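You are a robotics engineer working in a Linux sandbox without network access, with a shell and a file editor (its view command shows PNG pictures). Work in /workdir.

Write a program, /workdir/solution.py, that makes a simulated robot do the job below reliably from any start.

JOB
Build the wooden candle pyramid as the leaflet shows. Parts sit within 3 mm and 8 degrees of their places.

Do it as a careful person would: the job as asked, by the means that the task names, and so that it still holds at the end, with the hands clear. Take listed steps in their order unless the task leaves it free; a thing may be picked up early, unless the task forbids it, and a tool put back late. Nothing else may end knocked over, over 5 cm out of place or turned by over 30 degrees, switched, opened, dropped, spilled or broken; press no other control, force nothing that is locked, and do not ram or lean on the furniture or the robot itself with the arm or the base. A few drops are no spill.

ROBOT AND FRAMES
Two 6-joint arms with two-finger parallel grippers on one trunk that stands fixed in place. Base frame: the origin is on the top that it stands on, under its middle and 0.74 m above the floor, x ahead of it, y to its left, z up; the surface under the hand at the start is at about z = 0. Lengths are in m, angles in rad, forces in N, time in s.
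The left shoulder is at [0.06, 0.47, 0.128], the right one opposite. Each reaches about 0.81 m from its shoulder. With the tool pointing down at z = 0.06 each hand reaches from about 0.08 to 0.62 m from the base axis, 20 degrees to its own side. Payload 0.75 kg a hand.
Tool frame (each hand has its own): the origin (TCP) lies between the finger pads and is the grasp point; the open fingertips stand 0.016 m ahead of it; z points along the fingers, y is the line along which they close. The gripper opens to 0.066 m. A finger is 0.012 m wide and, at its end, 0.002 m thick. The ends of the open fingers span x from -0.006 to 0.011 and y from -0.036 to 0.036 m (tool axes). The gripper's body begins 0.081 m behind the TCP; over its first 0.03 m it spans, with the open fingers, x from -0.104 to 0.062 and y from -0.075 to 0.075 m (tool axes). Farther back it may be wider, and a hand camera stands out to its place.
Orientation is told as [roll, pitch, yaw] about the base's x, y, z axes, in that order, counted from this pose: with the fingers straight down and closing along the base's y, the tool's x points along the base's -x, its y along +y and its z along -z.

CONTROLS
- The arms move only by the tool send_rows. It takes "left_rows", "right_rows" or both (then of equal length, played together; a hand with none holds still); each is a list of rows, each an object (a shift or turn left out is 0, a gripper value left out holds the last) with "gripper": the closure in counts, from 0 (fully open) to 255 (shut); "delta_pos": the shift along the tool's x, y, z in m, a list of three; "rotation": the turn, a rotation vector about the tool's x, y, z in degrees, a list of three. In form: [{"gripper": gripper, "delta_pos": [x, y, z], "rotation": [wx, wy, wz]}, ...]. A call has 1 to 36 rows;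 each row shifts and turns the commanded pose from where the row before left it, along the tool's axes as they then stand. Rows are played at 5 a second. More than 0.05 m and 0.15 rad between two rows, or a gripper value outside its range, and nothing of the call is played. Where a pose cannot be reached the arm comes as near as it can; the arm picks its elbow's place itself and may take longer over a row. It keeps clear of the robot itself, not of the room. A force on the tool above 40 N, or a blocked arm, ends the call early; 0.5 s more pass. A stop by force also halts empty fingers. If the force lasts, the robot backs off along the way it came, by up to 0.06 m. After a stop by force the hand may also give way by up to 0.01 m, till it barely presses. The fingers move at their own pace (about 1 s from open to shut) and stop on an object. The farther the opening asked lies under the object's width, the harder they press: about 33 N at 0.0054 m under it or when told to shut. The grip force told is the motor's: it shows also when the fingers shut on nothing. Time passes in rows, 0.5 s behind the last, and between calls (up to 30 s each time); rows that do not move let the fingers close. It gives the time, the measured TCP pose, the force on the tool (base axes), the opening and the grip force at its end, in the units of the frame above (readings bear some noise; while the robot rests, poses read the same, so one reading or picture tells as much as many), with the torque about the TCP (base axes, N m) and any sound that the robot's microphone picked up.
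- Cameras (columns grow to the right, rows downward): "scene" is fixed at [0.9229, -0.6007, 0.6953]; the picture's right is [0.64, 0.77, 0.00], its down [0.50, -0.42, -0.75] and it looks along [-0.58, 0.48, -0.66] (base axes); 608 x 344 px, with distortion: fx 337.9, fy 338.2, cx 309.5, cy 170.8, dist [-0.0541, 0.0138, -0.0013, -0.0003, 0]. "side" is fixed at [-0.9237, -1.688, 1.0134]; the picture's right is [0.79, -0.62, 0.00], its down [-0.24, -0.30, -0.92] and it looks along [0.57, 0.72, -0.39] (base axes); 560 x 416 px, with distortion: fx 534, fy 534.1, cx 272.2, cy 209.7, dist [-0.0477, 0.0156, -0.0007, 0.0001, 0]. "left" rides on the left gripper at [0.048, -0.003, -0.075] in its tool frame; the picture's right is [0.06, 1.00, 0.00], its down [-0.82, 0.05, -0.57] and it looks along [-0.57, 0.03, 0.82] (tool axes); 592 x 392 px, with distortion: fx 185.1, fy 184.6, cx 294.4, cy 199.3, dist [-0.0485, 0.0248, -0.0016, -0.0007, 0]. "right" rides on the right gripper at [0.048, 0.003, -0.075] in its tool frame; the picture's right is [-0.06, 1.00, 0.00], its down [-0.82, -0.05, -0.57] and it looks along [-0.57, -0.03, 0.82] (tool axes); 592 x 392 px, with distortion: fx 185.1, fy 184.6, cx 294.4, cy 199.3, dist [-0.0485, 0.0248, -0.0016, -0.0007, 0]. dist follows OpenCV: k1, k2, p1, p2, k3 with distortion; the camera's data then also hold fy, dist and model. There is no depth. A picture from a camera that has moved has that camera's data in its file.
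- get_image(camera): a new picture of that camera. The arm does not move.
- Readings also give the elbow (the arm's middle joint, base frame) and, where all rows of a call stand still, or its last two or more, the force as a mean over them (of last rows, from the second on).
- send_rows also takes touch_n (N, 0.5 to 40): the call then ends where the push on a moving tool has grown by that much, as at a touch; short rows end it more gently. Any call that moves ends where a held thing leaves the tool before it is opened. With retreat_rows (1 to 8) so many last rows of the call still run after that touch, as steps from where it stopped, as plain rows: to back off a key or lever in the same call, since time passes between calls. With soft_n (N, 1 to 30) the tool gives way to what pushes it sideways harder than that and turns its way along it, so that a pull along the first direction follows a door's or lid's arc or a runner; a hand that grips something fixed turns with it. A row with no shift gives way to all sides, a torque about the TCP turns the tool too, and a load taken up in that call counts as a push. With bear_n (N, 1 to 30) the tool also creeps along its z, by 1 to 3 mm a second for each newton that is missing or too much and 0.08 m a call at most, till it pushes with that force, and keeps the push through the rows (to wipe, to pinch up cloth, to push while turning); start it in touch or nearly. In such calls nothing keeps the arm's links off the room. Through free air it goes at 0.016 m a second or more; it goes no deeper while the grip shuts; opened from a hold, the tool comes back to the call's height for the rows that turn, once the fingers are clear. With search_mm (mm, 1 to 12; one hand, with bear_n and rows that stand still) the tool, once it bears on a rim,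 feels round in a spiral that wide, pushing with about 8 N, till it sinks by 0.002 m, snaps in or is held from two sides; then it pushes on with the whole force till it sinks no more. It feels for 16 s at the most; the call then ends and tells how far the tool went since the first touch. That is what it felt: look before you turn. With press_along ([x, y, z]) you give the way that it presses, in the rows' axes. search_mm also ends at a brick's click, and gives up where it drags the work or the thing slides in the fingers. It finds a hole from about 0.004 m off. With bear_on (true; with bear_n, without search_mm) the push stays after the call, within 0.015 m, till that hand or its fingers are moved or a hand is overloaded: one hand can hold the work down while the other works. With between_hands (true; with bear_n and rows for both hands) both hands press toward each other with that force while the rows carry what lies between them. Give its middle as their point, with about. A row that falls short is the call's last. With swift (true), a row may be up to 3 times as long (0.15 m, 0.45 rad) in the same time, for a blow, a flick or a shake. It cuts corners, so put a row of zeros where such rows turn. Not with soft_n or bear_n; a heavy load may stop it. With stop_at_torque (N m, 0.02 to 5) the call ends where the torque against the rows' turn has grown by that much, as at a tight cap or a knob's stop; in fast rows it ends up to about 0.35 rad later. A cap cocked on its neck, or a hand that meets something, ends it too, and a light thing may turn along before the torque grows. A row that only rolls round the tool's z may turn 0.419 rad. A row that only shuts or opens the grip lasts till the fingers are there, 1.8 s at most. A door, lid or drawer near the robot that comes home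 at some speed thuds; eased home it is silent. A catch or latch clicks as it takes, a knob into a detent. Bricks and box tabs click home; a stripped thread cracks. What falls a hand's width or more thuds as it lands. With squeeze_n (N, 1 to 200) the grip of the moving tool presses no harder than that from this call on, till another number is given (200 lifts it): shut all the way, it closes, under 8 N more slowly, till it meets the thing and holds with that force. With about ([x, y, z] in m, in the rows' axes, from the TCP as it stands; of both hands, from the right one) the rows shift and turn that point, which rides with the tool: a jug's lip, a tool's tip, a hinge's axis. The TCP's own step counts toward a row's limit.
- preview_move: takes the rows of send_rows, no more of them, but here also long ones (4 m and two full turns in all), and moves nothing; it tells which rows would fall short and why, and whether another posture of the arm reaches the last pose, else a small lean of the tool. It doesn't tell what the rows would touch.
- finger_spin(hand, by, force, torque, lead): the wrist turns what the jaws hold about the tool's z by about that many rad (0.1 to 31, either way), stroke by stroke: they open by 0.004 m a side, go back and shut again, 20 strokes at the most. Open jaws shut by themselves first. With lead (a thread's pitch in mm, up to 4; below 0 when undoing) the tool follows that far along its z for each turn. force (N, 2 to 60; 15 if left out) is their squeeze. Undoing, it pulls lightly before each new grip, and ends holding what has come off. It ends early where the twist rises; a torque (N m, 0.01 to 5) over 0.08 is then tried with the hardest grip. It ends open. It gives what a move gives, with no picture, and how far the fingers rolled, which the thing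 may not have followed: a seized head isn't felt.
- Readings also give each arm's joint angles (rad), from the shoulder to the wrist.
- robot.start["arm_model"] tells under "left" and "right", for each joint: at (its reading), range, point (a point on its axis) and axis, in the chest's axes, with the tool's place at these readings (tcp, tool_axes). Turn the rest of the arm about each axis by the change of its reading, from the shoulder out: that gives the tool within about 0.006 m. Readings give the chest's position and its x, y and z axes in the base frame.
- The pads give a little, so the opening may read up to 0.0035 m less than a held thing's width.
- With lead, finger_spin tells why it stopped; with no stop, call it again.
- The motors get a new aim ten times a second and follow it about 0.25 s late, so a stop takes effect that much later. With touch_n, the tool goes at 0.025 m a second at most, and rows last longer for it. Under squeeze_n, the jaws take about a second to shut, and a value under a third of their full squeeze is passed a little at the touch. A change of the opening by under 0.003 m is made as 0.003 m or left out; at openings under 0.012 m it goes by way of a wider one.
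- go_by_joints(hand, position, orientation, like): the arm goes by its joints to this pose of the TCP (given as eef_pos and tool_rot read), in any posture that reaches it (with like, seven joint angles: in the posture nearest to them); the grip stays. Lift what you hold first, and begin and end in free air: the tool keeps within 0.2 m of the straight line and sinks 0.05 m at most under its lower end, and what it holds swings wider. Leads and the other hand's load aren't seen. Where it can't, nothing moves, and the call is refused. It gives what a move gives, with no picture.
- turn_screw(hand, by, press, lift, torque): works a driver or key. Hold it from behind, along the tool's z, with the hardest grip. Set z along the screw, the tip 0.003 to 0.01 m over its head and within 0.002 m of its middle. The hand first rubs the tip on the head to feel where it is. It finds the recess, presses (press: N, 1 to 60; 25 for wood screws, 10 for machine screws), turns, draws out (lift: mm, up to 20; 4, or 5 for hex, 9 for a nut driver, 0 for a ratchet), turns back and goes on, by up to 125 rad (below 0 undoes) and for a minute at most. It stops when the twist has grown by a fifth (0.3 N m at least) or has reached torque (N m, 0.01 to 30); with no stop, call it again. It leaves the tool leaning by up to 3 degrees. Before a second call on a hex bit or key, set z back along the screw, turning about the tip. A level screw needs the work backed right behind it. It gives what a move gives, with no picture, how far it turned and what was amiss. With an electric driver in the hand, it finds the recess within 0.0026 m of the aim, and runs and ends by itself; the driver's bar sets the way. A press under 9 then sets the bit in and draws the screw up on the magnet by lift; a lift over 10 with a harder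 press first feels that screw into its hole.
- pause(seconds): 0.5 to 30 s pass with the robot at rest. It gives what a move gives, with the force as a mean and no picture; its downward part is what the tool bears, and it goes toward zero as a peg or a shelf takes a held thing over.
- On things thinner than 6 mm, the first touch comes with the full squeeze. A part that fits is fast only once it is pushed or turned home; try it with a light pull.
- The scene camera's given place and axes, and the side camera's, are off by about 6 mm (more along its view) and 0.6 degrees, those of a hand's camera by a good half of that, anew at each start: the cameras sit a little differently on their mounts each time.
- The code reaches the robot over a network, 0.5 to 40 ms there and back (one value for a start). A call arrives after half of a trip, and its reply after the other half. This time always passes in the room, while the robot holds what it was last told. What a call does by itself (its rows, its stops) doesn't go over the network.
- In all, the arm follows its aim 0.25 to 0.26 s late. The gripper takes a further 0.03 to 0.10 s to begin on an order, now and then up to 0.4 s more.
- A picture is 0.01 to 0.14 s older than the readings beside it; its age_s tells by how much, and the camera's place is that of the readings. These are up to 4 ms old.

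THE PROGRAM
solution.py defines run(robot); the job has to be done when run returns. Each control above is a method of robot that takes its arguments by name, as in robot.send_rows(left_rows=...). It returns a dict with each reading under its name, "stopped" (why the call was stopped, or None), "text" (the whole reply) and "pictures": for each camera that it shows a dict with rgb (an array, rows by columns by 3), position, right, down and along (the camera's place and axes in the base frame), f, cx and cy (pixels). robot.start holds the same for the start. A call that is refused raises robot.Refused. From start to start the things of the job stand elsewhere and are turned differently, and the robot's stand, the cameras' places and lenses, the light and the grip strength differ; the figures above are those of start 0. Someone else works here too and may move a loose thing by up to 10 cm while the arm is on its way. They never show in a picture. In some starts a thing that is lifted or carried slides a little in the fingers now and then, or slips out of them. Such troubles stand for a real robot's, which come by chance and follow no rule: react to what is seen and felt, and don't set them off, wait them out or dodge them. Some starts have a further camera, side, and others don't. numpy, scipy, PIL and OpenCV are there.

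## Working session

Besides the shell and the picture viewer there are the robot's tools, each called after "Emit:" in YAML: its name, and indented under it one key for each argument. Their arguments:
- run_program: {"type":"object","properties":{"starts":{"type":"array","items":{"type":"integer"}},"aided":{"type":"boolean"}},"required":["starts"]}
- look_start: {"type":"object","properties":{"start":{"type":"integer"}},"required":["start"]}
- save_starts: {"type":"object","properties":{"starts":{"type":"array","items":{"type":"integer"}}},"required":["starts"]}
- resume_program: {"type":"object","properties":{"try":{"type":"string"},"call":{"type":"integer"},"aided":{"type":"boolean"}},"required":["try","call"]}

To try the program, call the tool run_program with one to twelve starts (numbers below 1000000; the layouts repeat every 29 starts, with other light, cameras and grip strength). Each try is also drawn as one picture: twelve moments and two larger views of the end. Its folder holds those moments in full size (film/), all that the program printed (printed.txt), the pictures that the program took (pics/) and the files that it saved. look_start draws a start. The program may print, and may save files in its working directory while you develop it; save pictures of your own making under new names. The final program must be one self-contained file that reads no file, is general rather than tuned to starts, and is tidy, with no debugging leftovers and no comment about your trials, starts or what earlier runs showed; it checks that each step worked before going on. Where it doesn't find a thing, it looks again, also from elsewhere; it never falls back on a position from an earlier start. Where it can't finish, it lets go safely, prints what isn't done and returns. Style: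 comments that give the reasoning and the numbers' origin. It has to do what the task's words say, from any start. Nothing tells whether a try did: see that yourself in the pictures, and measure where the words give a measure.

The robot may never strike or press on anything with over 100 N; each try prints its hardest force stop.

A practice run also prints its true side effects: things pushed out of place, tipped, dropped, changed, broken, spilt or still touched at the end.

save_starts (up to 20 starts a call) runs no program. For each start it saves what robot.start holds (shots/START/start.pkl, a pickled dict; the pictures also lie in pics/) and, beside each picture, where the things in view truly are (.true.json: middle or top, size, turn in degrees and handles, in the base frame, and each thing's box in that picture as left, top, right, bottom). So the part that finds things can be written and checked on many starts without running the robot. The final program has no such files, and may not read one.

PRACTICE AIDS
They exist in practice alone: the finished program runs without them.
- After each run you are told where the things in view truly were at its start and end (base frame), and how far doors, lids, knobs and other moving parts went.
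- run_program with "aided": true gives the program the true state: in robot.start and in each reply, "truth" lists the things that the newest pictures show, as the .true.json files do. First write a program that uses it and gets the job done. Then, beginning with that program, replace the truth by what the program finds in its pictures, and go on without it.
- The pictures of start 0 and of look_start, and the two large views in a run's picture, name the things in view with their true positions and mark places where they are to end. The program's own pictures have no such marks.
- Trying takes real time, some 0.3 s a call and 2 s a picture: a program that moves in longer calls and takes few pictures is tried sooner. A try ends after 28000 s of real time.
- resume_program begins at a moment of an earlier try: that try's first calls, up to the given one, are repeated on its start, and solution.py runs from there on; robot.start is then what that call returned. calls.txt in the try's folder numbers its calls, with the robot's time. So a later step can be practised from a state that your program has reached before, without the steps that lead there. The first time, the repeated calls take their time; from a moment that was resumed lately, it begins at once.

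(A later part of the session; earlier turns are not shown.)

```bash
cd /workdir; ./save ctx11a; ./rep 041 | head -80; tail -30 runs/041_start141/notes.txt | cut -c1-220
```

```text
start137 S84 ..4.. snoL @239:TURN-41.7r=-41.6 ..15.. staL @985:TURN-5.58r=-4.15 @1004:TURN-1.43r=-2.16 BUILT
start138 S82 ..4.. belL @247:TURN39.1l=38.8 ..12.. vanR> [781 fingers missed vane]>(82) vanR> @886:TURN-90l=-88.7 vanL>(76) staL @1015:TURN-48.4l=-46.6 @1033:TURN-1.78l=-0.772 BUILT
start139 S82 ..4.. snoL @235:TURN-52.8l=-50.5 @252:TURN-2.3l=-1.76 ..15.. staL @940:TURN-1.47r=-0.612 BUILT
start140 S83 ..4.. belL @238:TURN46.9l=46.6 pilL(72) ..14.. staL @1015:TURN-60.3l=-59.3 BUILT
start141 S82 ..4.. treL @236:TURN-17.6r=-17.6 ..7.. yokL [541 base LOST] CRASH
start142 S82 ..4.. belL @229:TURN59.6l=57.5 @248:TURN2.08r=0.615 pilL(76) ..13.. vanR> @874:TURN-30r=-29.3(75) staL @968:TURN-31.1r=-27.5 @986:TURN-3.62r=-2.62 BUILT
start143 S82 ..4.. snoL @233:TURN-61.7r=-60.7 ..10.. vanR> @683:TURN-30r=-31 vanR [739 vane LOST] @755:PUSH vane(91) ..4.. staL @1003:TURN-54.6r=-53 @1023:TURN-1.63l=-0.0593 @1040:TURN-1.57l=-1.11 BUILT
start144 S82 turL {97 STOPPED stopped in row 7 (left hand): the held thing left the tool; } [99 turntable LOST] <found turntable 0 [0.087 0.194 -0.001]> ..12.. hubR [564 hub LOST] <found hub 0 [0.200 -0.376 0.001]> ..8.. staL @997:TURN-1.26r=-0.0858 BUILT
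start145 S83 ..4.. snoL @234:TURN-55.4r=-54.4 ..3.. pilL canLv ..12.. staL @981:TURN-47.5l=-44.8 @999:TURN-2.73l=-2.19 BUILT
start146 S82 ..4.. belL @235:TURN55.1l=54.7 ..13.. vanR> vanRv vanR>(80) staL @1014:TURN-60.3l=-59.8 BUILT
514   92 SEATED candle [-0.0 0.4 0.4 6.1 -9.7 2.8]
514   92 CHECKPOINT 10
514   93 pick yoke left 30 [-15.0 26.0 9.9] 21.8
519  103 track yoke 1 0.737 275 [-1.0 0.3 -1.7 -3.0 3.7 -1.8] -0.101
519  103 audit rai 0.53/67 yok 0.74/274 van 0.68/49
523  104 track yoke 2 0.681 169 [-0.2 -0.4 0.0 -3.1 -3.6 1.9] 0.111
528  104 at grasp [-1.6 -0.4 -0.8 2.2 -3.4 2.2]
529  104 shut 20.9 21.8
532  104 grip yoke 0.68 118 [-0.5 0.1 -0.5 -3.7 -3.7 12.4]
533  104 audit bas 0.38/30
534  104 insert yoke left 0.998 [-1.2 0.5 1.0 0.5 1.4 -1.2]
536  104 grip yoke 0.143 123 [-0.6 -0.2 0.1 4.0 -14.7 3.3]
540  105 sight bas 0.09/404 yok 0.15/273 offset [-1.7 -0.2 51.6 -2.9 9.3 -3.1] grip [0.3 -0.5 -0.4 -4.6 3.9 -0.2] parent [0.1 -0.4 0.2 0.1 -1.9 -1.8]
541  105 TROUBLE the base is not where it was
556  107 confirm base 0.133 497
556  109 CRASH   ~~~~~~~~~^^^^^^^^^^^^^^^^^^^^^^^^^^^^^^^^^^^^^^^^^^^^^^^^^^^^^^^^^^^^^^^^^^^^^^^^^^^^^^^^^^^^^
  File "solution.py", line 1544, in find
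    found, doubts = finder.find(kind, count, last)
                    ~~~~~~~~~~~^^^^^^^^^^^^^^^^^^^
  File "solution.py", line 1308, in find
    for score, body in self.candidates(kind, count, last) if count else ():
                       ^^^^^^^^^^^^^^^^^^^^^^^^^^^^^^^^^^^^^^^^^^^^^^^^^^^
  File "solution.py", line 1302, in candidates
    best = max(best, self.verify(kind, self.tumbled(kind, T)), key=lambda found: found[0])
                                       ~~~~~~~~~~~~^^^^^^^^^
  File "solution.py", line 1282, in tumbled
    skin, centre = SLIM[shape] - shape.middle, apply(T, shape.middle) * [1, 1, 0] + RANDOM.normal(size=(count, 1, 3)) * [5 * MM, 5 * MM, 0]
                   ~~~~^^^^^^^
KeyError: <<run_path>.Shape object at 0x7ff201d9da90>
```

```bash
cd /workdir; cat src/46_find.py src/48_survey.py
```

```text
# ---------------------------------------------------------------------------- finding things

class Map:
    """Pictures laid over one another as seen from above, on a grid over a region (x0, x1, y0, y1)."""

    CELL = 2.5 * MM

    def __init__(self, views, region):
        self.views, self.corner = views, np.array(region[::2])
        self.x, self.y = np.meshgrid(np.arange(*region[:2], self.CELL), np.arange(*region[2:], self.CELL), indexing="ij")
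        self.sights = {}

    def cells(self, P):
        return tuple(np.clip(np.round((P[..., i] - self.corner[i]) / self.CELL), 0, self.x.shape[i] - 1).astype(int) for i in (0, 1))

    def lay(self, images, masks, z):
        """The mean of the images at height z, near and steep sights counting most."""
        if z not in self.sights:
            self.sights[z] = []
            for view in self.views:
                P = apply(inv(view.C), np.c_[self.x.ravel(), self.y.ravel(), np.full(self.x.size, z)])
                far = np.linalg.norm(P, axis=1)
                cells = np.flatnonzero((far < 0.55) & (P[:, 2] > 0.55 * far))
                uv = view.project(P[cells])
                good = view.covers(P[cells], uv)
                u, v = np.round(uv[good]).astype(np.int32).T
                self.sights[z].append((cells[good].astype(np.int32), v * int(view.size[0]) + u,
                                       (abs(view.C[2, 3] - z) ** 3 / far[cells[good]] ** 6).astype(np.float16)))
        total, weights = np.zeros(self.x.size, np.float32), np.full(self.x.size, 1.0, np.float32)
        for (cells, pixels, weight), image, mask in zip(self.sights[z], images, masks):
            weight = weight.astype(np.float32) * mask.ravel()[pixels]
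            total[cells] += weight * image.ravel()[pixels]
            weights[cells] += weight
        return (total / weights).reshape(self.x.shape)


TABLE = (-0.14, 0.74, -0.74, 0.68)  # holds the green top
PERIOD = dict(base=120, turntable=120, yoke=120, hub=60, rack=180, star=180, rail=360, vane=360, leaflet=360)  # symmetries, degrees


def resting(kind, up, raised=0.0):
    """The pose in which a part lies on the table with this direction of its own pointing up."""
    R = Rotation.align_vectors([UP], [unit(np.array(up, float))])[0].as_matrix()
    middle = R @ SHAPES[kind].middle * (kind == "vane" or up[2] < 1)
    return pose((-middle[0], -middle[1], raised - (SHAPES[kind].surface @ R[2]).min()), R)


def rests(kind, fallen=False):
    """How a part may be found. Vanes lie on either side, stand in or across the rail, or lean on it."""
    if kind == "vane":
        usual = [resting(kind, up) for up in ((0.16, -0.98, 0.09), (0.18, 0.98, 0), (0.35, 0, 0.94), (-0.2, 0, 0.98))]
        usual.append(resting(kind, UP, 8 * MM))
    else:
        usual = [np.eye(4)]
    return usual + [resting(kind, up) for up in FALLEN.get(kind, ()) if fallen]


def stencil(points):
    """Per layer of 10 mm, the weights that compare a footprint with the 5 mm around it."""
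    points = points[points[:, 2] < 55 * MM]
    half = int(np.abs(points[:, :2]).max() / Map.CELL) + 5
    layer = np.zeros((2 * half + 1, 2 * half + 1), np.uint8)
    i, j = np.round(points[:, :2] / Map.CELL).astype(int).T + half
    np.maximum.at(layer, (i, j), 1 + np.clip(points[:, 2] / (10 * MM), 0, 4).astype(np.uint8))
    layer = cv2.morphologyEx(layer, cv2.MORPH_CLOSE, np.ones((3, 3)))
    near, wide = (cv2.dilate(layer, cv2.getStructuringElement(cv2.MORPH_ELLIPSE, (k, k))) for k in (3, 7))
    ring = wide * (near == 0)
    return {(10 * k - 5) * MM: ((layer == k) / np.count_nonzero(layer) - 0.8 * (ring == k) / np.count_nonzero(ring)).astype(np.float32)
            for k in np.unique(layer[layer > 0]).tolist()}


class Finder:
    """Finds things in a set of views: by colour and footprint in the map, then by their edges in the best views."""

    # Search score plus share of edges found: 1 to 2 on the right thing, about 0.5 on others, at worst 1.2.
    SURE, LIKELY, UNLIKELY = 1.35, 1.12, 0.7

    def __init__(self, views, region, known, beds=("rail",), slack=0.0):
        self.views, self.map, self.known, self.beds, self.slack = views, Map(views, region), [], beds, slack
        self.masks = [view.open_to([]) for view in views]
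        green = self.map.lay((view.likeness("table") for view in views), self.masks, 0.0) > 0.6
        cells = np.argwhere(cv2.morphologyEx(green.astype(np.uint8), cv2.MORPH_OPEN, np.ones((9, 9))))
        top = np.zeros(green.shape, np.uint8)
        if len(cells):
            cv2.fillConvexPoly(top, np.round(cv2.boxPoints(cv2.minAreaRect(cells[:, ::-1].astype(np.float32)))).astype(np.int32), 1)
        self.on_table = cv2.erode(top, np.ones((15, 15))) > 0
        self.relief = np.zeros(green.shape)  # how high the low things reach that a part may lie on
        for body in known:
            self.accept(body)

    def accept(self, body):
        """Count a body as explained. Beds stay in the pictures, since what is sought may lie on them."""
        self.known.append(body)
        P = apply(body.place, body.shape.surface)
        P = P[P[:, 2] < 40 * MM]
        np.maximum.at(self.relief, self.map.cells(P), P[:, 2])
        self.relief = cv2.morphologyEx(self.relief, cv2.MORPH_CLOSE, np.ones((5, 5)))
        if body.kind not in self.beds:
            self.masks = [mask * view.open_to([body], hands=False) for mask, view in zip(self.masks, self.views)]

    def peaks(self, kind, rests, count):
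        """The poses at which the part's footprint suits the map best."""
        layers, shape = {}, SHAPES[kind]
        images = [view.likeness(COLOURS[kind]).astype(np.float16) for view in self.views]
        step = min(15, np.degrees(8 * MM / shape.radius))
        poses = [turn(2, a * DEG) @ rest for rest in rests
                 for a in ((-4, 0, 4) if kind == "leaflet" else np.arange(0, 360 if lean(rest) > 0.05 else PERIOD.get(kind, 1), step))]
        best, which = np.full(self.map.x.shape, -1.0, np.float32), np.zeros(self.map.x.shape, int)
        for k, T in enumerate(poses):
            score = 0
            for z, weights in stencil(apply(T, shape.surface)).items():
                if z not in layers:
                    layers[z] = self.map.lay(images, self.masks, z)
                score = score + cv2.filter2D(layers[z], -1, weights, borderType=cv2.BORDER_CONSTANT)
            which[score > best], best = k, np.maximum(best, score)
        best[~self.on_table] = -1
        while count and best.max() > 0.1:
            at, count = np.unravel_index(best.argmax(), best.shape), count - 1
            yield shift(self.map.x[at], self.map.y[at]) @ poses[which[at]]
            best[np.hypot(self.map.x - self.map.x[at], self.map.y - self.map.y[at]) < max(0.02, 0.6 * shape.radius)] = -1

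    def colour_at(self, colour, points):
        """How well the pictures suit a colour at these points, summed over all that show them."""
        total = 0.0
        for view in self.views:
            P = apply(inv(view.C), points)
            uv = view.project(P)
            total += (view.covers(P, uv) * likeness(colour, view.sample(view.image, uv[None]))).sum()
        return total

    def plausible(self, body):
        """Whether a body rests on the table or on something known, and is inside of neither. A part also has to be
        within an arm's reach and off the table's rim, which looks much like a thing that lies."""
        skin = apply(body.own, body.shape.skin)
        far = np.linalg.norm(np.abs(skin[:, :2].mean(0)) - SHOULDER[:2])
        if body.kind in FALLEN and (far > 0.67 or self.on_table[self.map.cells(skin)].mean() < 0.8):
            return False
        touching = np.max([(b.shape.distance(apply(inv(b.place), skin)) < 1.5 * MM).mean() for b in self.known] + [0])
        return touching < 0.3 and -4 * MM < skin[:, 2].min() < (np.inf if touching else 5 * MM)

    def best_views(self, body, count=5):
        """The views that show most of the body, nearest first."""
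        worth = []
        for view, mask in zip(self.views, self.masks):
            P = apply(view.seen(body), body.shape.skin[::1 + len(body.shape.skin) // 40])
            uv = view.project(P)
            worth.append((view.covers(P, uv) * view.sample(mask, uv[None])[0]).mean() ** 2 / np.linalg.norm(P.mean(0)))
        return [self.views[k] for k in np.argsort(worth)[::-1][:count] if worth[k] > 0.3]

    def verify(self, kind, seeds):
        """Fit a part from the best of these poses. Returns how well it suits the pictures, and the body."""
        body = Body(kind, seeds[0])
        views = self.best_views(body)
        if not views:
            return 0.0, body
        for view in views:
            view.bodies, view.C = self.known, view.expected
        search(views, body, looseness(body, 5, 8), seeds, 300)
        score = search(views, body, looseness(body, 2, 4), count=300)[0][0]
        share, count = fit(views, {body: looseness(body, 3, 5)})[body]
        shown = min(count / 45, 1)  # a few edges of a body that is all but hidden will suit anything
        return (score + share) * shown * self.plausible(body), body

    def seeds(self, kind, T):
        """T and the poses that have much the same footprint."""
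        middle = pose(SHAPES[kind].middle)
        if kind == "vane":
            centre = T @ middle
            level = pose(centre[:3, 3] * [1, 1, 0]) @ turn(2, heading(T))
            return [T] + [level @ turn(2, way - heading(rest)) @ rest for rest in rests(kind) for way in (0, np.pi)]
        if lean(T) > 1:
            return [T, T @ middle @ turn(0, np.pi) @ inv(middle)]
        steps = {"rail": 180, "rack": 180, "base": 15, "turntable": 15, "hub": 15, "star": 30}.get(kind)
        return [T @ middle @ turn(2, a * DEG) @ inv(middle) for a in range(0, PERIOD[kind], steps)] if steps else [T]

    def tumbled(self, kind, T, count=30):
        """Poses about T in which a part lies on whatever is under it: rolled at random about its long axis, then
        tipped until its middle is lowest."""
        shape = SHAPES[kind]
        skin, centre = SLIM[shape] - shape.middle, apply(T, shape.middle) * [1, 1, 0] + RANDOM.normal(size=(count, 1, 3)) * [5 * MM, 5 * MM, 0]
        poses = turn(2, np.pi * np.arange(count)) @ pose(R=T[:3, :3]) @ turn(0 if kind == "vane" else 2, RANDOM.uniform(-np.pi, np.pi, count))
        for step in (0.25, 0.2, 0.15, 0.1, 0.05):
            tips = RANDOM.normal(size=(12 * count, 6)) * [0, 0, 0, step, step, 0]
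            tries = pose(centre) @ motion(tips).reshape(count, 12, 4, 4) @ pose(R=poses[:, None, :3, :3])
            P = apply(tries, skin)
            tries[..., 2, 3] = (self.relief[self.map.cells(P)] - P[..., 2]).max(2)
            poses = tries[np.arange(count), tries[..., 2, 3].argmin(1)]
        return list(poses @ pose(-shape.middle))

    def candidates(self, kind, count, last):
        """Fits of a part with their scores. One that was lost at the pose `last` may have come straight down, or lie anyhow."""
        fallen = last is not None
        if fallen and last[2, 3] > 10 * MM:
            yield self.verify(kind, list(shift(z=-np.arange(0, last[2, 3], 8 * MM)) @ last))
        floor = cv2.morphologyEx(self.relief, cv2.MORPH_OPEN, np.ones((13, 13))) * fallen  # the beds without their sockets
        for T in self.peaks(kind, rests(kind, fallen), 2 * count + 8):
            T = shift(z=floor[self.map.cells(apply(T, SHAPES[kind].middle))]) @ T
            best = self.verify(kind, self.seeds(kind, T))
            if (fallen or kind == "vane") and best[0] < self.SURE:
                best = max(best, self.verify(kind, self.tumbled(kind, T)), key=lambda found: found[0])
            yield best

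    def find(self, kind, count=1, last=None):
        """Up to `count` parts of a kind that are not known yet, and the places of doubtful ones, likeliest first."""
        found, others = [], []
        for score, body in self.candidates(kind, count, last) if count else ():
            note('find', kind, score, body.place[:3, 3])
            if score < self.SURE:
                others.append((score, body))
                continue
            self.accept(body)
            found.append(body)
            if len(found) == count:
                return found, []
        doubts = []
        for score, body in sorted(others, key=lambda other: -other[0]):
            if score > self.LIKELY - self.slack and len(found) < count and self.plausible(body):
                self.accept(body)
                found.append(body)
            elif score > self.UNLIKELY:
                doubts.append(apply(body.place, body.shape.middle))
        return found, doubts


def stands(body):
    """Whether a loose body is upright on the bare table, where it can only slide and turn."""
    return body.kind != "vane" and lean(body.own) < 0.1 and body.own[2, 3] < 6 * MM


def looseness(body, mm, degrees):
    """The spread with which a loose body is sought."""
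    if not stands(body):
        return upright_spread(body.own, mm, degrees, body.shape.middle)
    degrees = min(degrees, np.degrees(2 * mm * MM / body.shape.radius))
    return upright_spread(body.own, (mm, mm, 0.5), (0.3, 0.3, degrees if body.kind in PERIOD else 0.01))


SEEN = 0.25  # share of its edges found: 0.35 to 0.75 on a thing that is there, about 0.1 on one that isn't


def play(body, scale=1.0):
    """How far a body may be from where it is thought to be: in the fingers, in its seat, or on the table."""
    if body.holder:
        return spread(inv(body.own) @ PAD, (1.2, 0.25, 1.2), (0.7, 2, 0.7)) * scale
    yaw = min(4, np.degrees(3 * MM / body.shape.radius)) if body.kind in PERIOD else 0.01
    if body.parent:
        tilt = dict(turntable=0.4, yoke=0.4, vane=2).get(body.kind, 1)
        return spread(np.eye(4), 0.4, (tilt, tilt, 1.3 if body.kind == "vane" else yaw)) * scale
    if not stands(body):
        return upright_spread(body.own, 2, 2, body.shape.middle) * scale
    return upright_spread(body.own, (2, 2, 1.5), (0.5, 0.5, yaw)) * scale


class Memory:
    """Keeps the poses of some bodies and cameras, to go back to them."""

    def __init__(self, bodies, views):
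        self.bodies, self.views = {body: body.own for body in bodies}, {view: view.C for view in views}

    def restore(self):
        for body, own in self.bodies.items():
            body.own = own
        for view, C in self.views.items():
            view.C = C


def overall(found, bodies):
    """The share of these bodies' edges that a fit found, and their number."""
    shares, numbers = np.array([found[body] for body in bodies]).T
    return shares @ numbers / max(numbers.sum(), 1), numbers.sum()


def refit(views, free, body, afresh=True):
    """Like fit, but one body, which may have slid, is also sought more widely if asked or if it shows badly."""
    start, found = body.own, fit(views, free)
    if afresh or found[body][0] < SEEN + 0.1:
        near, body.own = Memory(free, views), start
        search(views, body, play(body, 3.5))
        again = fit(views, free)
        if again[body][0] > found[body][0] + 0.05:
            return again
        near.restore()
    return found


def fit_turned(views, free, wheel, span):
    """Like fit, but from all turns of a wheel within `span` degrees either way; the one that shows most edges stays."""
    start, results = Memory(free, views), []
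    for degrees in range(-span, span + 1, 6):
        start.restore()
        wheel.own = wheel.own @ turn(2, degrees * DEG)
        found = fit(views, free)
        results.append((overall(found, free)[0] - 1e-4 * abs(degrees), found, Memory(free, views)))
    _, found, best = max(results, key=lambda result: result[0])
    best.restore()
    return found


# ---------------------------------------------------------------------------- the first look round

# Until the table has been seen, the hands stay above a slab that holds the tallest part (the spindle, 150 mm)
# and clear of a wedge that holds the leaflet on its stand.
UNSEEN = Shape(hulls=[prism(rectangle(-200, 800, -800, 800), 0, 160),
                      [(x, y, z) for y in (-420, 420) for x, z in ((410, 0), (800, 0), (555, 270), (800, 270))]])
PARTS = dict(turntable=1, yoke=1, hub=1, tree=1, bell=1, vane=6, snowman=1)  # those that lie loose, easiest first


def overhead(arm, degrees, out, tilt, z=0.23):
    """Joints for a hand above the table: its bearing and distance from the shoulder and its outward tilt."""
    return arm.joints(pose(arm.shoulder * [1, 1, 0]) @ turn(2, arm.sign * degrees * DEG) @ shift(out, 0, z)
                      @ turn(1, -tilt * DEG) @ FINGERS_DOWN)


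def aimed(centre, distance, elevation, count):
    """Random camera poses that show a point in the part of the picture that the fingers leave free."""
    return (pose(centre) @ turn(2, RANDOM.uniform(-np.pi, np.pi, count)) @ turn(1, (90 + RANDOM.uniform(*elevation, count)) * DEG)
            @ turn(2, RANDOM.normal(np.pi / 2, 0.5, count)) @ shift(z=-RANDOM.uniform(*distance, count))
            @ turn(0, -RANDOM.uniform(0.0, 0.45, count)))


def surroundings(point):
    """The region that holds a large part if that has been moved by 0.1 m from this point."""
    return point[[0, 0, 1, 1]] + [-0.24, 0.24, -0.24, 0.24]


def drum(centre, radius, top):
    """A solid that stands for a part of the table not known at present (radius in mm)."""
    return Shape([solid((radius, 0), (radius, top / MM))]), pose(centre * [1, 1, 0])


class Survey(Space):
    """Gets to know the arms and the table."""

    base = None

    def rest(self, arm):
        """Fold the arm away, above its own side, with the base in sight if that can be."""
        stops = [overhead(arm, degrees, 0.24, 0, 0.26) for degrees in (-20, 15, -55)]
        if self.base:
            eye = np.array([0.22, 0.42 * arm.sign, 0.37])
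            x, y, z = self.base.place[:3, 3] - eye
            camera = pose(eye) @ turn(2, np.arctan2(y, x)) @ turn(1, np.arctan2(np.hypot(x, y), z) - 0.35) @ turn(2, np.pi / 2)
            stops.insert(0, arm.joints(camera @ inv(arm.eye)))
        for q in filter(lambda q: np.isfinite(q).all(), stops):
            if np.abs(q - arm.q).max() < 0.05 or self.clearance(arm, q[None])[0] > 10 * MM and self.travel(arm, q):
                arm.local = np.eye(4)
                if not arm.held and arm.gap < 0.05:
                    arm.grip(WIDEST)  # out of the camera's way
                return
        raise Trouble(f"the {arm.side} arm finds no way back")

    def tour(self, arm, stops):
        """Pictures from those of the stops that can be reached, nearest next."""
        stops = [q for q in stops if np.isfinite(q).all() and self.clearance(arm, q[None])[0] > 10 * MM]
        views = []
        while stops:
            if self.travel(arm, stops.pop(int(np.argmin([np.abs(q - arm.q).max() for q in stops])))):
                views.append(self.look(arm))
        return views

    def sweeps(self, offset=0):
        """Each arm looks down on its side of the table, in two arcs round its foot."""
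        views = []
        for arm in self.arms:
            if not arm.held:
                self.rest(arm.other)
                views += self.tour(arm, [overhead(arm, degrees + offset, 0.24, -10) for degrees in (-108, -72, -36, 0, 36)]
                                   + [overhead(arm, degrees + offset, 0.41, 18) for degrees in (-82, -58, -34, -10, 14)])
                self.rest(arm)
        return views

    def around(self, arm, centre, count, distance=(0.22, 0.34), elevation=(35, 88)):
        """Pictures of a place from postures that differ as much as they can."""
        Q = arm.joints(aimed(centre, distance, elevation, 3000) @ inv(arm.eye))
        Q = Q[(Q[:, 4] > 0.4) & (np.abs(Q[:, 5]) < 2.2) & (np.abs(Q[:, 3]) < 1.6)][:400]
        Q = Q[self.clearance(arm, Q) > 12 * MM]
        stops = list(Q[:1])
        while 0 < len(stops) < count:
            stops.append(Q[np.min([np.linalg.norm((Q - q) * [2, 2, 2, 1, 1, 0.7], axis=1) for q in stops], 0).argmax()])
        return self.tour(arm, stops)

    def survey(self):
        for _ in range(2):
            try:
                return self.look_round()
            except SETBACKS as setback:
                note("TROUBLE", repr(setback))
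                print(f"Looking round again: {setback}.")
        self.look_round()

    def look_round(self):
        self.base, self.bodies[:], self.unseen = None, [], [(UNSEEN, np.eye(4))]
        first = [View(arm, arm.q, [], self.robot.start["pictures"][arm.side]) for arm in self.arms]
        for arm in self.arms:
            arm.sync()
        for arm, view in zip(self.arms, first):
            self.rest(arm)
            find_fingers([view, self.look(arm)])
        views = self.sweeps()
        place = next(Finder(views, TABLE, []).peaks("base", rests("base"), 1), None)
        if place is None:
            raise Trouble("the base is not to be seen")
        self.base = Body("base", place)
        self.bodies.append(self.base)
        calibration = Calibration(self.arms, self.base)
        for arm in self.arms:
            close = self.around(arm, self.base.place[:3, 3], 8)
            if sum(calibration.add(view) for view in close) < 4:
                raise Trouble(f"the {arm.side} camera can't make out the base")
            views += close
            self.rest(arm)
        # The base looks the same from three sides; the one that is most square to the table counts as its front.
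        self.base.own = min(self.base.own @ BEARINGS[::8], key=lambda T: abs(wrapped(heading(T), 90)))
        for view in views:
            view.C = view.expected = view.arm.camera(view.q)
        # What is missed may have been moved between the pictures, so each new round uses its own alone.
        # Or glare may weaken its match, so each is content with a little less.
        for k, offset in enumerate((0, 12, -12, 6)):
            if self.take_stock(Finder(self.sweeps(offset) if k else views, TABLE, self.bodies, slack=0.06 * k)):
                self.unseen = []
                return
        raise Trouble("not all parts are to be found")

    def all(self, kind):
        return [body for body in self.bodies if body.kind == kind]

    def take_stock(self, finder):
        """Find what is not known yet. True if nothing is missing then."""
        complete = True
        for kind, count in dict(leaflet=1, rack=1, rail=1, holder=1, **PARTS).items():
            for body in self.find(finder, kind, count - len(self.all(kind))):
                self.bodies += [body] + self.contents(finder, body)
            complete &= len(self.all(kind)) == count
        return complete

    def free_arms(self, point):
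        """The arms that hold nothing, the nearer one first."""
        return sorted((arm for arm in self.arms if not arm.held), key=lambda arm: np.linalg.norm(arm.shoulder - point))

    def find(self, finder, kind, count=1, last=None):
        """Up to `count` parts of a kind. If too few show clearly, the likeliest places get a closer look."""
        found, doubts = finder.find(kind, count, last)
        for spot in doubts[:count - len(found)]:
            arm = self.free_arms(spot)[0]
            self.rest(arm.other)
            views = self.around(arm, spot, 4, (0.18, 0.3))
            note("closer", kind, spot, len(views))
            for body in Finder(views, surroundings(spot), finder.known, finder.beds).find(kind, 1, last)[0]:
                finder.accept(body)
                found.append(body)
        return found

    def contents(self, finder, stand):
        """The parts that stand in the rack (pillars in one row, candles in the other) or in the star's holder."""
        found = []
        if stand.kind == "rack":
            rows = [[shift(x * MM, y * MM, 8 * MM) for y in (-60, 0, 60)] for x in (30, -30)]
            red = [finder.colour_at("red", (stand.place @ row @ shift(z=35 * MM))[:, :3, 3]) for row in rows]
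            note("rows", *red)
            found = [Body(kind, T, stand) for kind, row in zip(("pillar", "candle"), rows[::1 if red[1] > red[0] else -1]) for T in row]
        elif stand.kind == "holder":
            found = [Body("star", shift(z=4.3 * MM), stand)]
            self.confirm(finder.best_views(found[0]), found[0])
        for body in found:
            finder.accept(body)
        return found

    def riders(self, body):
        """The parts on a wheel, which show its turn better than it does itself."""
        return [b for b in self.bodies if b.parent is body and body.spins]

    def audit(self, views, reach, bodies=None):
        """See that the things within reach of these views are still where they were."""
        near = [b for b in bodies or self.bodies if not (b.holder or b.excused or b.kind == "leaflet")
                and min(np.linalg.norm(apply(view.seen(b), b.shape.middle)) for view in views) < reach] if views else []
        if near:
            memory = Memory(near, views)
            found = fit(views, {body: play(body) for body in near})
            note("audit", " ".join("%s %.2f/%d" % (b.kind[:3], s, n) for b, (s, n) in found.items() if n > 10))
            memory.restore()
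            for body, (share, count) in found.items():
                # At a glance, a wheel that has turned by a spoke looks much the same, so only small turns are allowed.
                if share < SEEN - 0.05 and count > 25 and not self.confirm(views, body, 24):
                    if not (body.parent in near and self.confirm(views, body.parent, 24) and self.confirm(views, body, 24)):
                        raise Lost(body)

    def confirm(self, views, body, span=180):
        """Whether a body is close to where it is thought to be. A wheel may have turned there by `span` degrees."""
        riders = self.riders(body)
        free = {link: play(link, 1 if link in riders else 2) for link in body.chain + riders}
        start = Memory(free, views)
        if body.spins:
            found = fit_turned(views, free, body, min(span, 90) if body.kind == "star" else span)
        else:
            found = fit(views, free, WIDE_FIT)
        own, (share, count) = body.own, overall(found, [body] + riders)
        note("confirm", body, share, count)
        start.restore()
        if share > SEEN + 0.08 and count > 20:
            body.own = own
        return body.own is own
```

```bash
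cd /workdir; cat src/70_job.py; grep -n "SLIM\|FALLEN" src/*.py | cut -c1-220
```

```text
# ---------------------------------------------------------------------------- the job

STEPS = [["turntable"], FIGURES, ["pillar"], ["candle"], ["yoke"], ["hub"], ["vane"], ["star"]]  # the leaflet's order


def bearing(T, point):
    """The direction of a point about the z axis of the pose T."""
    return np.arctan2(*apply(inv(T), point)[..., 1::-1].T)


class Job(Fitter):
    def seats(self, kind):
        """The free seats for parts of a kind. Heights and depths (mm) are those of the parts' solids."""
        base, (turntable,), (hub,) = self.base, self.all("turntable"), self.all("hub")

        def free(T):
            return all(np.linalg.norm(T[:3, 3] - body.own[:3, 3]) > 8 * MM for body in self.all(kind) if body.seated)

        if kind == "turntable":  # with a ring toward the figures' arm, so that it gets at all three
            toward = bearing(base.place, self.nearest(self.all("bell")[0]).shoulder)
            return [Seat(base, shift(z=18.1 * MM) @ turn(2, toward + np.add.outer([0, 120, 240], [-8, 0, 8]) * DEG), 7.5)]
        if kind in FIGURES:
            return [Seat(turntable, shift(*RINGS[FIGURES.index(kind)] * MM, 16.2 * MM) @ BEARINGS, 5.8)]
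        if kind == "pillar":
            return [Seat(base, T @ BEARINGS, 12.8) for T in filter(free, shift(*SOCKETS.T * MM, 18.2 * MM))]
        if kind == "candle":
            return [Seat(base, T @ BEARINGS, 11) for T in filter(free, shift(*CUPS.T * MM, 19 * MM))]
        if kind == "yoke":  # first over the spindle, then over the pillars' pegs
            return [Seat(base, shift(z=124.1 * MM) @ turn(2, np.arange(3) * 120 * DEG), 44, 14)]
        if kind == "hub":
            return [Seat(turntable, shift(z=134 * MM) @ BEARINGS, 16)]
        if kind == "vane":
            return [Seat(hub, list(filter(free, BEARINGS[::4] @ shift(21 * MM, 0, 38 * MM))), 18)]
        return [Seat(hub, shift(z=38.1 * MM) @ BEARINGS[::4], 10)]

    def nearest(self, body):
        return min(self.arms, key=lambda arm: np.linalg.norm(arm.shoulder - body.place[:3, 3]))

    def loose(self):
        """The parts of the leaflet's first step that isn't done."""
        steps = ([body for body in self.bodies if body.kind in kinds and not body.seated] for kinds in STEPS)
        return next(filter(None, steps), [])

    def take_next(self, loose):
        """Pick one of the loose parts. Returns it with the seats that it is meant for."""
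        # Far seats first, since the hand reaches over the near ones; parts that lie on others first, too.
        pairs = [(body, seat) for body in loose for seat in self.seats(body.kind)]
        pairs.sort(key=lambda pair: (-round(np.linalg.norm(self.nearest(pair[0]).shoulder - (pair[1].parent.place @ pair[1].poses[0])[:3, 3]), 3)
                                     * (pair[0].kind != "vane"), -round(apply(pair[0].place, pair[0].shape.middle)[2], 2)))
        for body, seat in pairs:
            way = self.choose(body, seat)
            if way:
                self.turn_wheel(seat.parent, way[3])
                self.pick(body, *way[:3])
                return body, [seat]
        for body in loose:  # no grasp is known to lead to a seat, so the part may have to be laid down anew
            way = self.any_grasp(body)
            if way:
                self.pick(body, *way)
                return body, self.seats(body.kind)
        raise Lost(loose[0])

    def step(self):
        """Bring one more part into its place, or else get nearer to that."""
        loose = self.loose()
        for arm in self.arms:
            if arm.held and (arm.held not in loose or len(arm.failures) > 2):
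                self.put_down(arm)
        for body in loose:
            if body.kind == "vane" and body.parent:
                return self.push_home(body, *self.seats("vane"))
        held = [(body, self.seats(body.kind)) for body in loose if body.holder]
        body, seats = held[0] if held else self.take_next(loose)
        if any(self.insert(body, seat) for seat in seats):
            return
        for seat in seats:
            if self.hand_over(body, seat):
                self.insert(body, seat)
                return
        self.put_down(body.holder, seats[0])

    def set_wheels(self, loose):
        """Turn the wheels as the leaflet's view from above has them, to about 1 mm at the parts that they carry: the
        bell behind the front candle, and the star and two vanes square to that line. The turntable's turn is due
        before the pillars stand round it; the hub turns on it without taking it along."""
        (turntable,), (hub,), (star,) = map(self.all, ("turntable", "hub", "star"))
        if loose == self.all("pillar"):
            self.turn_wheel(turntable, FRONT - heading(turntable.own), 2 * DEG)
        elif not loose:
            slots = heading(hub.own @ star.own) - wrapped(heading(star.own), 60)
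            self.turn_wheel(hub, wrapped(FRONT + np.pi / 2 - slots, 180), 1.2 * DEG)

    def seek(self, body):
        """Find a thing again that was moved or has fallen; what it stands in may have gone with it."""
        root = body.chain[-1]
        centre = apply(body.place, body.shape.middle) * [1, 1, 0.5 * bool(body.parent)]
        top = max(b.shape.radius * 2 if b is root else apply(b.place, b.shape.corners)[:, 2].max() for b in self.bodies if root in b.chain)
        top = min(top, 0.16 if root is not self.base else 0.25)
        for arm in self.arms:
            self.clear(arm, body)
        arms = self.free_arms(centre)
        self.unseen = [drum(centre, 200, top)]
        try:
            views = self.around(arms[0], centre, 6, (0.22 + top / 2, 0.32 + top / 2))
            gone = next((link for link in body.chain[::-1] if not self.confirm(views, link)), None)
            body.excused = gone is None
            if gone and not self.dropped_in(gone, views):
                self.relocate(gone, views, arms, centre)
        finally:
            self.unseen = []

    def clear(self, arm, lost):
        """Take an arm to its rest, whatever the lost body's last pose."""
        self.bodies.remove(lost)
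        try:
            self.rest(arm)
        finally:
            self.bodies.append(lost)

    def dropped_in(self, body, views):
        """Whether a part that fell just above a seat of its own has landed in it."""
        if body not in self.loose():
            return False
        before, last = (body.own, body.parent), body.place
        for seat in self.seats(body.kind):
            for T in seat.poses if body.kind in KEYED else seat.poses[:1]:
                if np.linalg.norm((seat.parent.place @ T - last)[:2, 3]) < 20 * MM:
                    body.own, body.parent = T, seat.parent
                    if self.confirm(views, body) and self.sits(body, T):
                        return True
        body.own, body.parent = before
        return False

    def relocate(self, body, views, arms, centre):
        """Search round the body's last place first, with more and more pictures, then all over the table."""
        body.attach()
        body.seated = False
        known = [b for b in self.bodies if body not in b.chain]
        beds = [kind for kind in ("rail", "rack", "holder", "base", "turntable") if COLOURS[kind] != COLOURS[body.kind]]
        region = surroundings(centre)
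        for attempt in range(4):
            if attempt == 1:
                self.rest(arms[-1].other)
                views += self.around(arms[-1], centre, 6)
            elif attempt:
                views, region = views + self.sweeps(RANDOM.uniform(-12, 12)), TABLE
            for view in views:
                view.bodies = known
            for found in self.find(Finder(views, region, known, beds, 0.12 * (attempt == 3)), body.kind, last=body.own):
                note("found", body, attempt, found.place[:3, 3], found.place[2, :3])
                # What it carries stays where it was on it, so of its like turns the one nearest to the last counts.
                turned = heading(body.own) - heading(found.own)
                laden = len(known) < len(self.bodies) - 1
                body.own = found.own @ turn(2, laden * (turned - wrapped(turned, PERIOD.get(body.kind, 360))))
                return
        raise Trouble(f"the {body.kind} is not to be found")

    def inspect(self):
        """Look the pyramid over from both sides. True unless a vane or the star has worked loose."""
        views, seated = [], [body for body in self.bodies if body.seated]
        for arm in self.arms:
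            self.rest(arm.other)
            some = self.around(arm, self.base.place[:3, 3] + [0, 0, 0.12], 3, (0.24, 0.34), (15, 60))
            self.audit(some, 0.5, seated)
            views += some
        homes = {body: shift(*body.own[:2, 3], 38 * MM) @ turn(2, heading(body.own)) for body in seated if body.kind in ("vane", "star")}
        free = {body: spread(np.eye(4), (0.4, 0.4, 2), 2) if body in homes else play(body) for body in [self.base] + seated}
        memory, results = Memory(free, views), []
        for height in (0, 4 * MM):  # a fit keeps to the nearest edges, so it starts from both guesses
            for body, home in homes.items():
                body.own = home @ shift(z=height)
            found = fit(views, free)
            results.append([(found[body][0] - 0.05 * bool(height), found[body][1], change(home, body.own)) for body, home in homes.items()])
            memory.restore()
        for (body, home), guesses in zip(homes.items(), zip(*results)):
            note("inspect", *("%.1f/%.2f" % (miss[2] * 1e3, share) for share, count, miss in guesses))
            _, count, miss = max(guesses, key=lambda guess: guess[0])
            if count > 30 and astray(body, miss):
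                body.own, body.seated = home @ motion(miss), False
        return all(body.seated for body in seated)

    def build(self):
        """Work through the leaflet. Each part gets up to ten goes, whatever comes between."""
        lost, goes, most = None, 0, 0
        while goes < 10:
            done = sum(body.seated for body in self.bodies)
            if done > most:
                most, goes = done, 0
                for arm in self.arms:
                    arm.failures.clear()
                checkpoint(self, done)
            goes += 1
            try:
                if lost:
                    self.seek(lost)
                    lost = None
                loose = self.loose()
                if goes < 5:
                    self.set_wheels(loose)
                if not loose:
                    if self.inspect():
                        return
                elif loose[0].kind != "star" or goes > 1 or self.inspect():  # the star would be in the way of a vane
                    self.step()
            except SETBACKS as trouble:
                note("TROUBLE", trouble if isinstance(trouble, Trouble) else traceback.format_exc()[-400:].replace("\n", " "))
                if isinstance(trouble, Lost) and not trouble.body.holder:
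                    lost = trouble.body
        raise Trouble("ten goes brought no progress")

    def finish(self):
        """Let go of everything and take the hands clear."""
        for task in (self.put_down, self.rest):
            for arm in self.arms:
                if arm.held or task == self.rest:
                    try:
                        task(arm)
                    except SETBACKS as trouble:
                        print(f"Could not clear the {arm.side} hand: {trouble}.")


def run(robot):
    job = Job(robot)
    try:
        job.survey()
        job.build()
        print("The pyramid is built.")
    except SETBACKS as trouble:
        missing = [body.kind for body in job.bodies if any(body.kind in kinds for kinds in STEPS) and not body.seated]
        print(f"Stopped: {trouble}. Not in place: {', '.join(missing) or 'all parts' * (not job.base)}.")
    finally:
        job.finish()
src/12_parts.py:42:FALLEN = dict(vane=[(0, 0.22, -0.97), (0, 0.71, -0.71), (-0.19, -0.68, 0.71)], tree=[(0.97, 0, -0.25)], snowman=[(1, 0, -0.1)],
src/40_space.py:59:SLIM = {SHAPES[kind]: thinned(SHAPES[kind].skin, 7 * MM) for kind in FALLEN}
src/40_space.py:66:        if shape in SLIM:
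src/40_space.py:69:                P = apply(inv(H[near]) @ T, SLIM[shape])
src/40_space.py:113:            skin = SLIM[arm.held.shape]
src/46_find.py:55:    return usual + [resting(kind, up) for up in FALLEN.get(kind, ()) if fallen]
src/46_find.py:136:        if body.kind in FALLEN and (far > 0.67 or self.on_table[self.map.cells(skin)].mean() < 0.8):
src/46_find.py:180:        skin, centre = SLIM[shape] - shape.middle, apply(T, shape.middle) * [1, 1, 0] + RANDOM.normal(size=(count, 1, 3)) * [5 * MM, 5 * MM, 0]
src/55_take.py:130:        solids, skin = self.solids(arm, (body, arm.other)), SLIM[body.shape]
src/55_take.py:131:        for rest in rests(body.kind)[:2] * (body.kind != "star") + [resting(body.kind, up) for up in FALLEN[body.kind]]:
```

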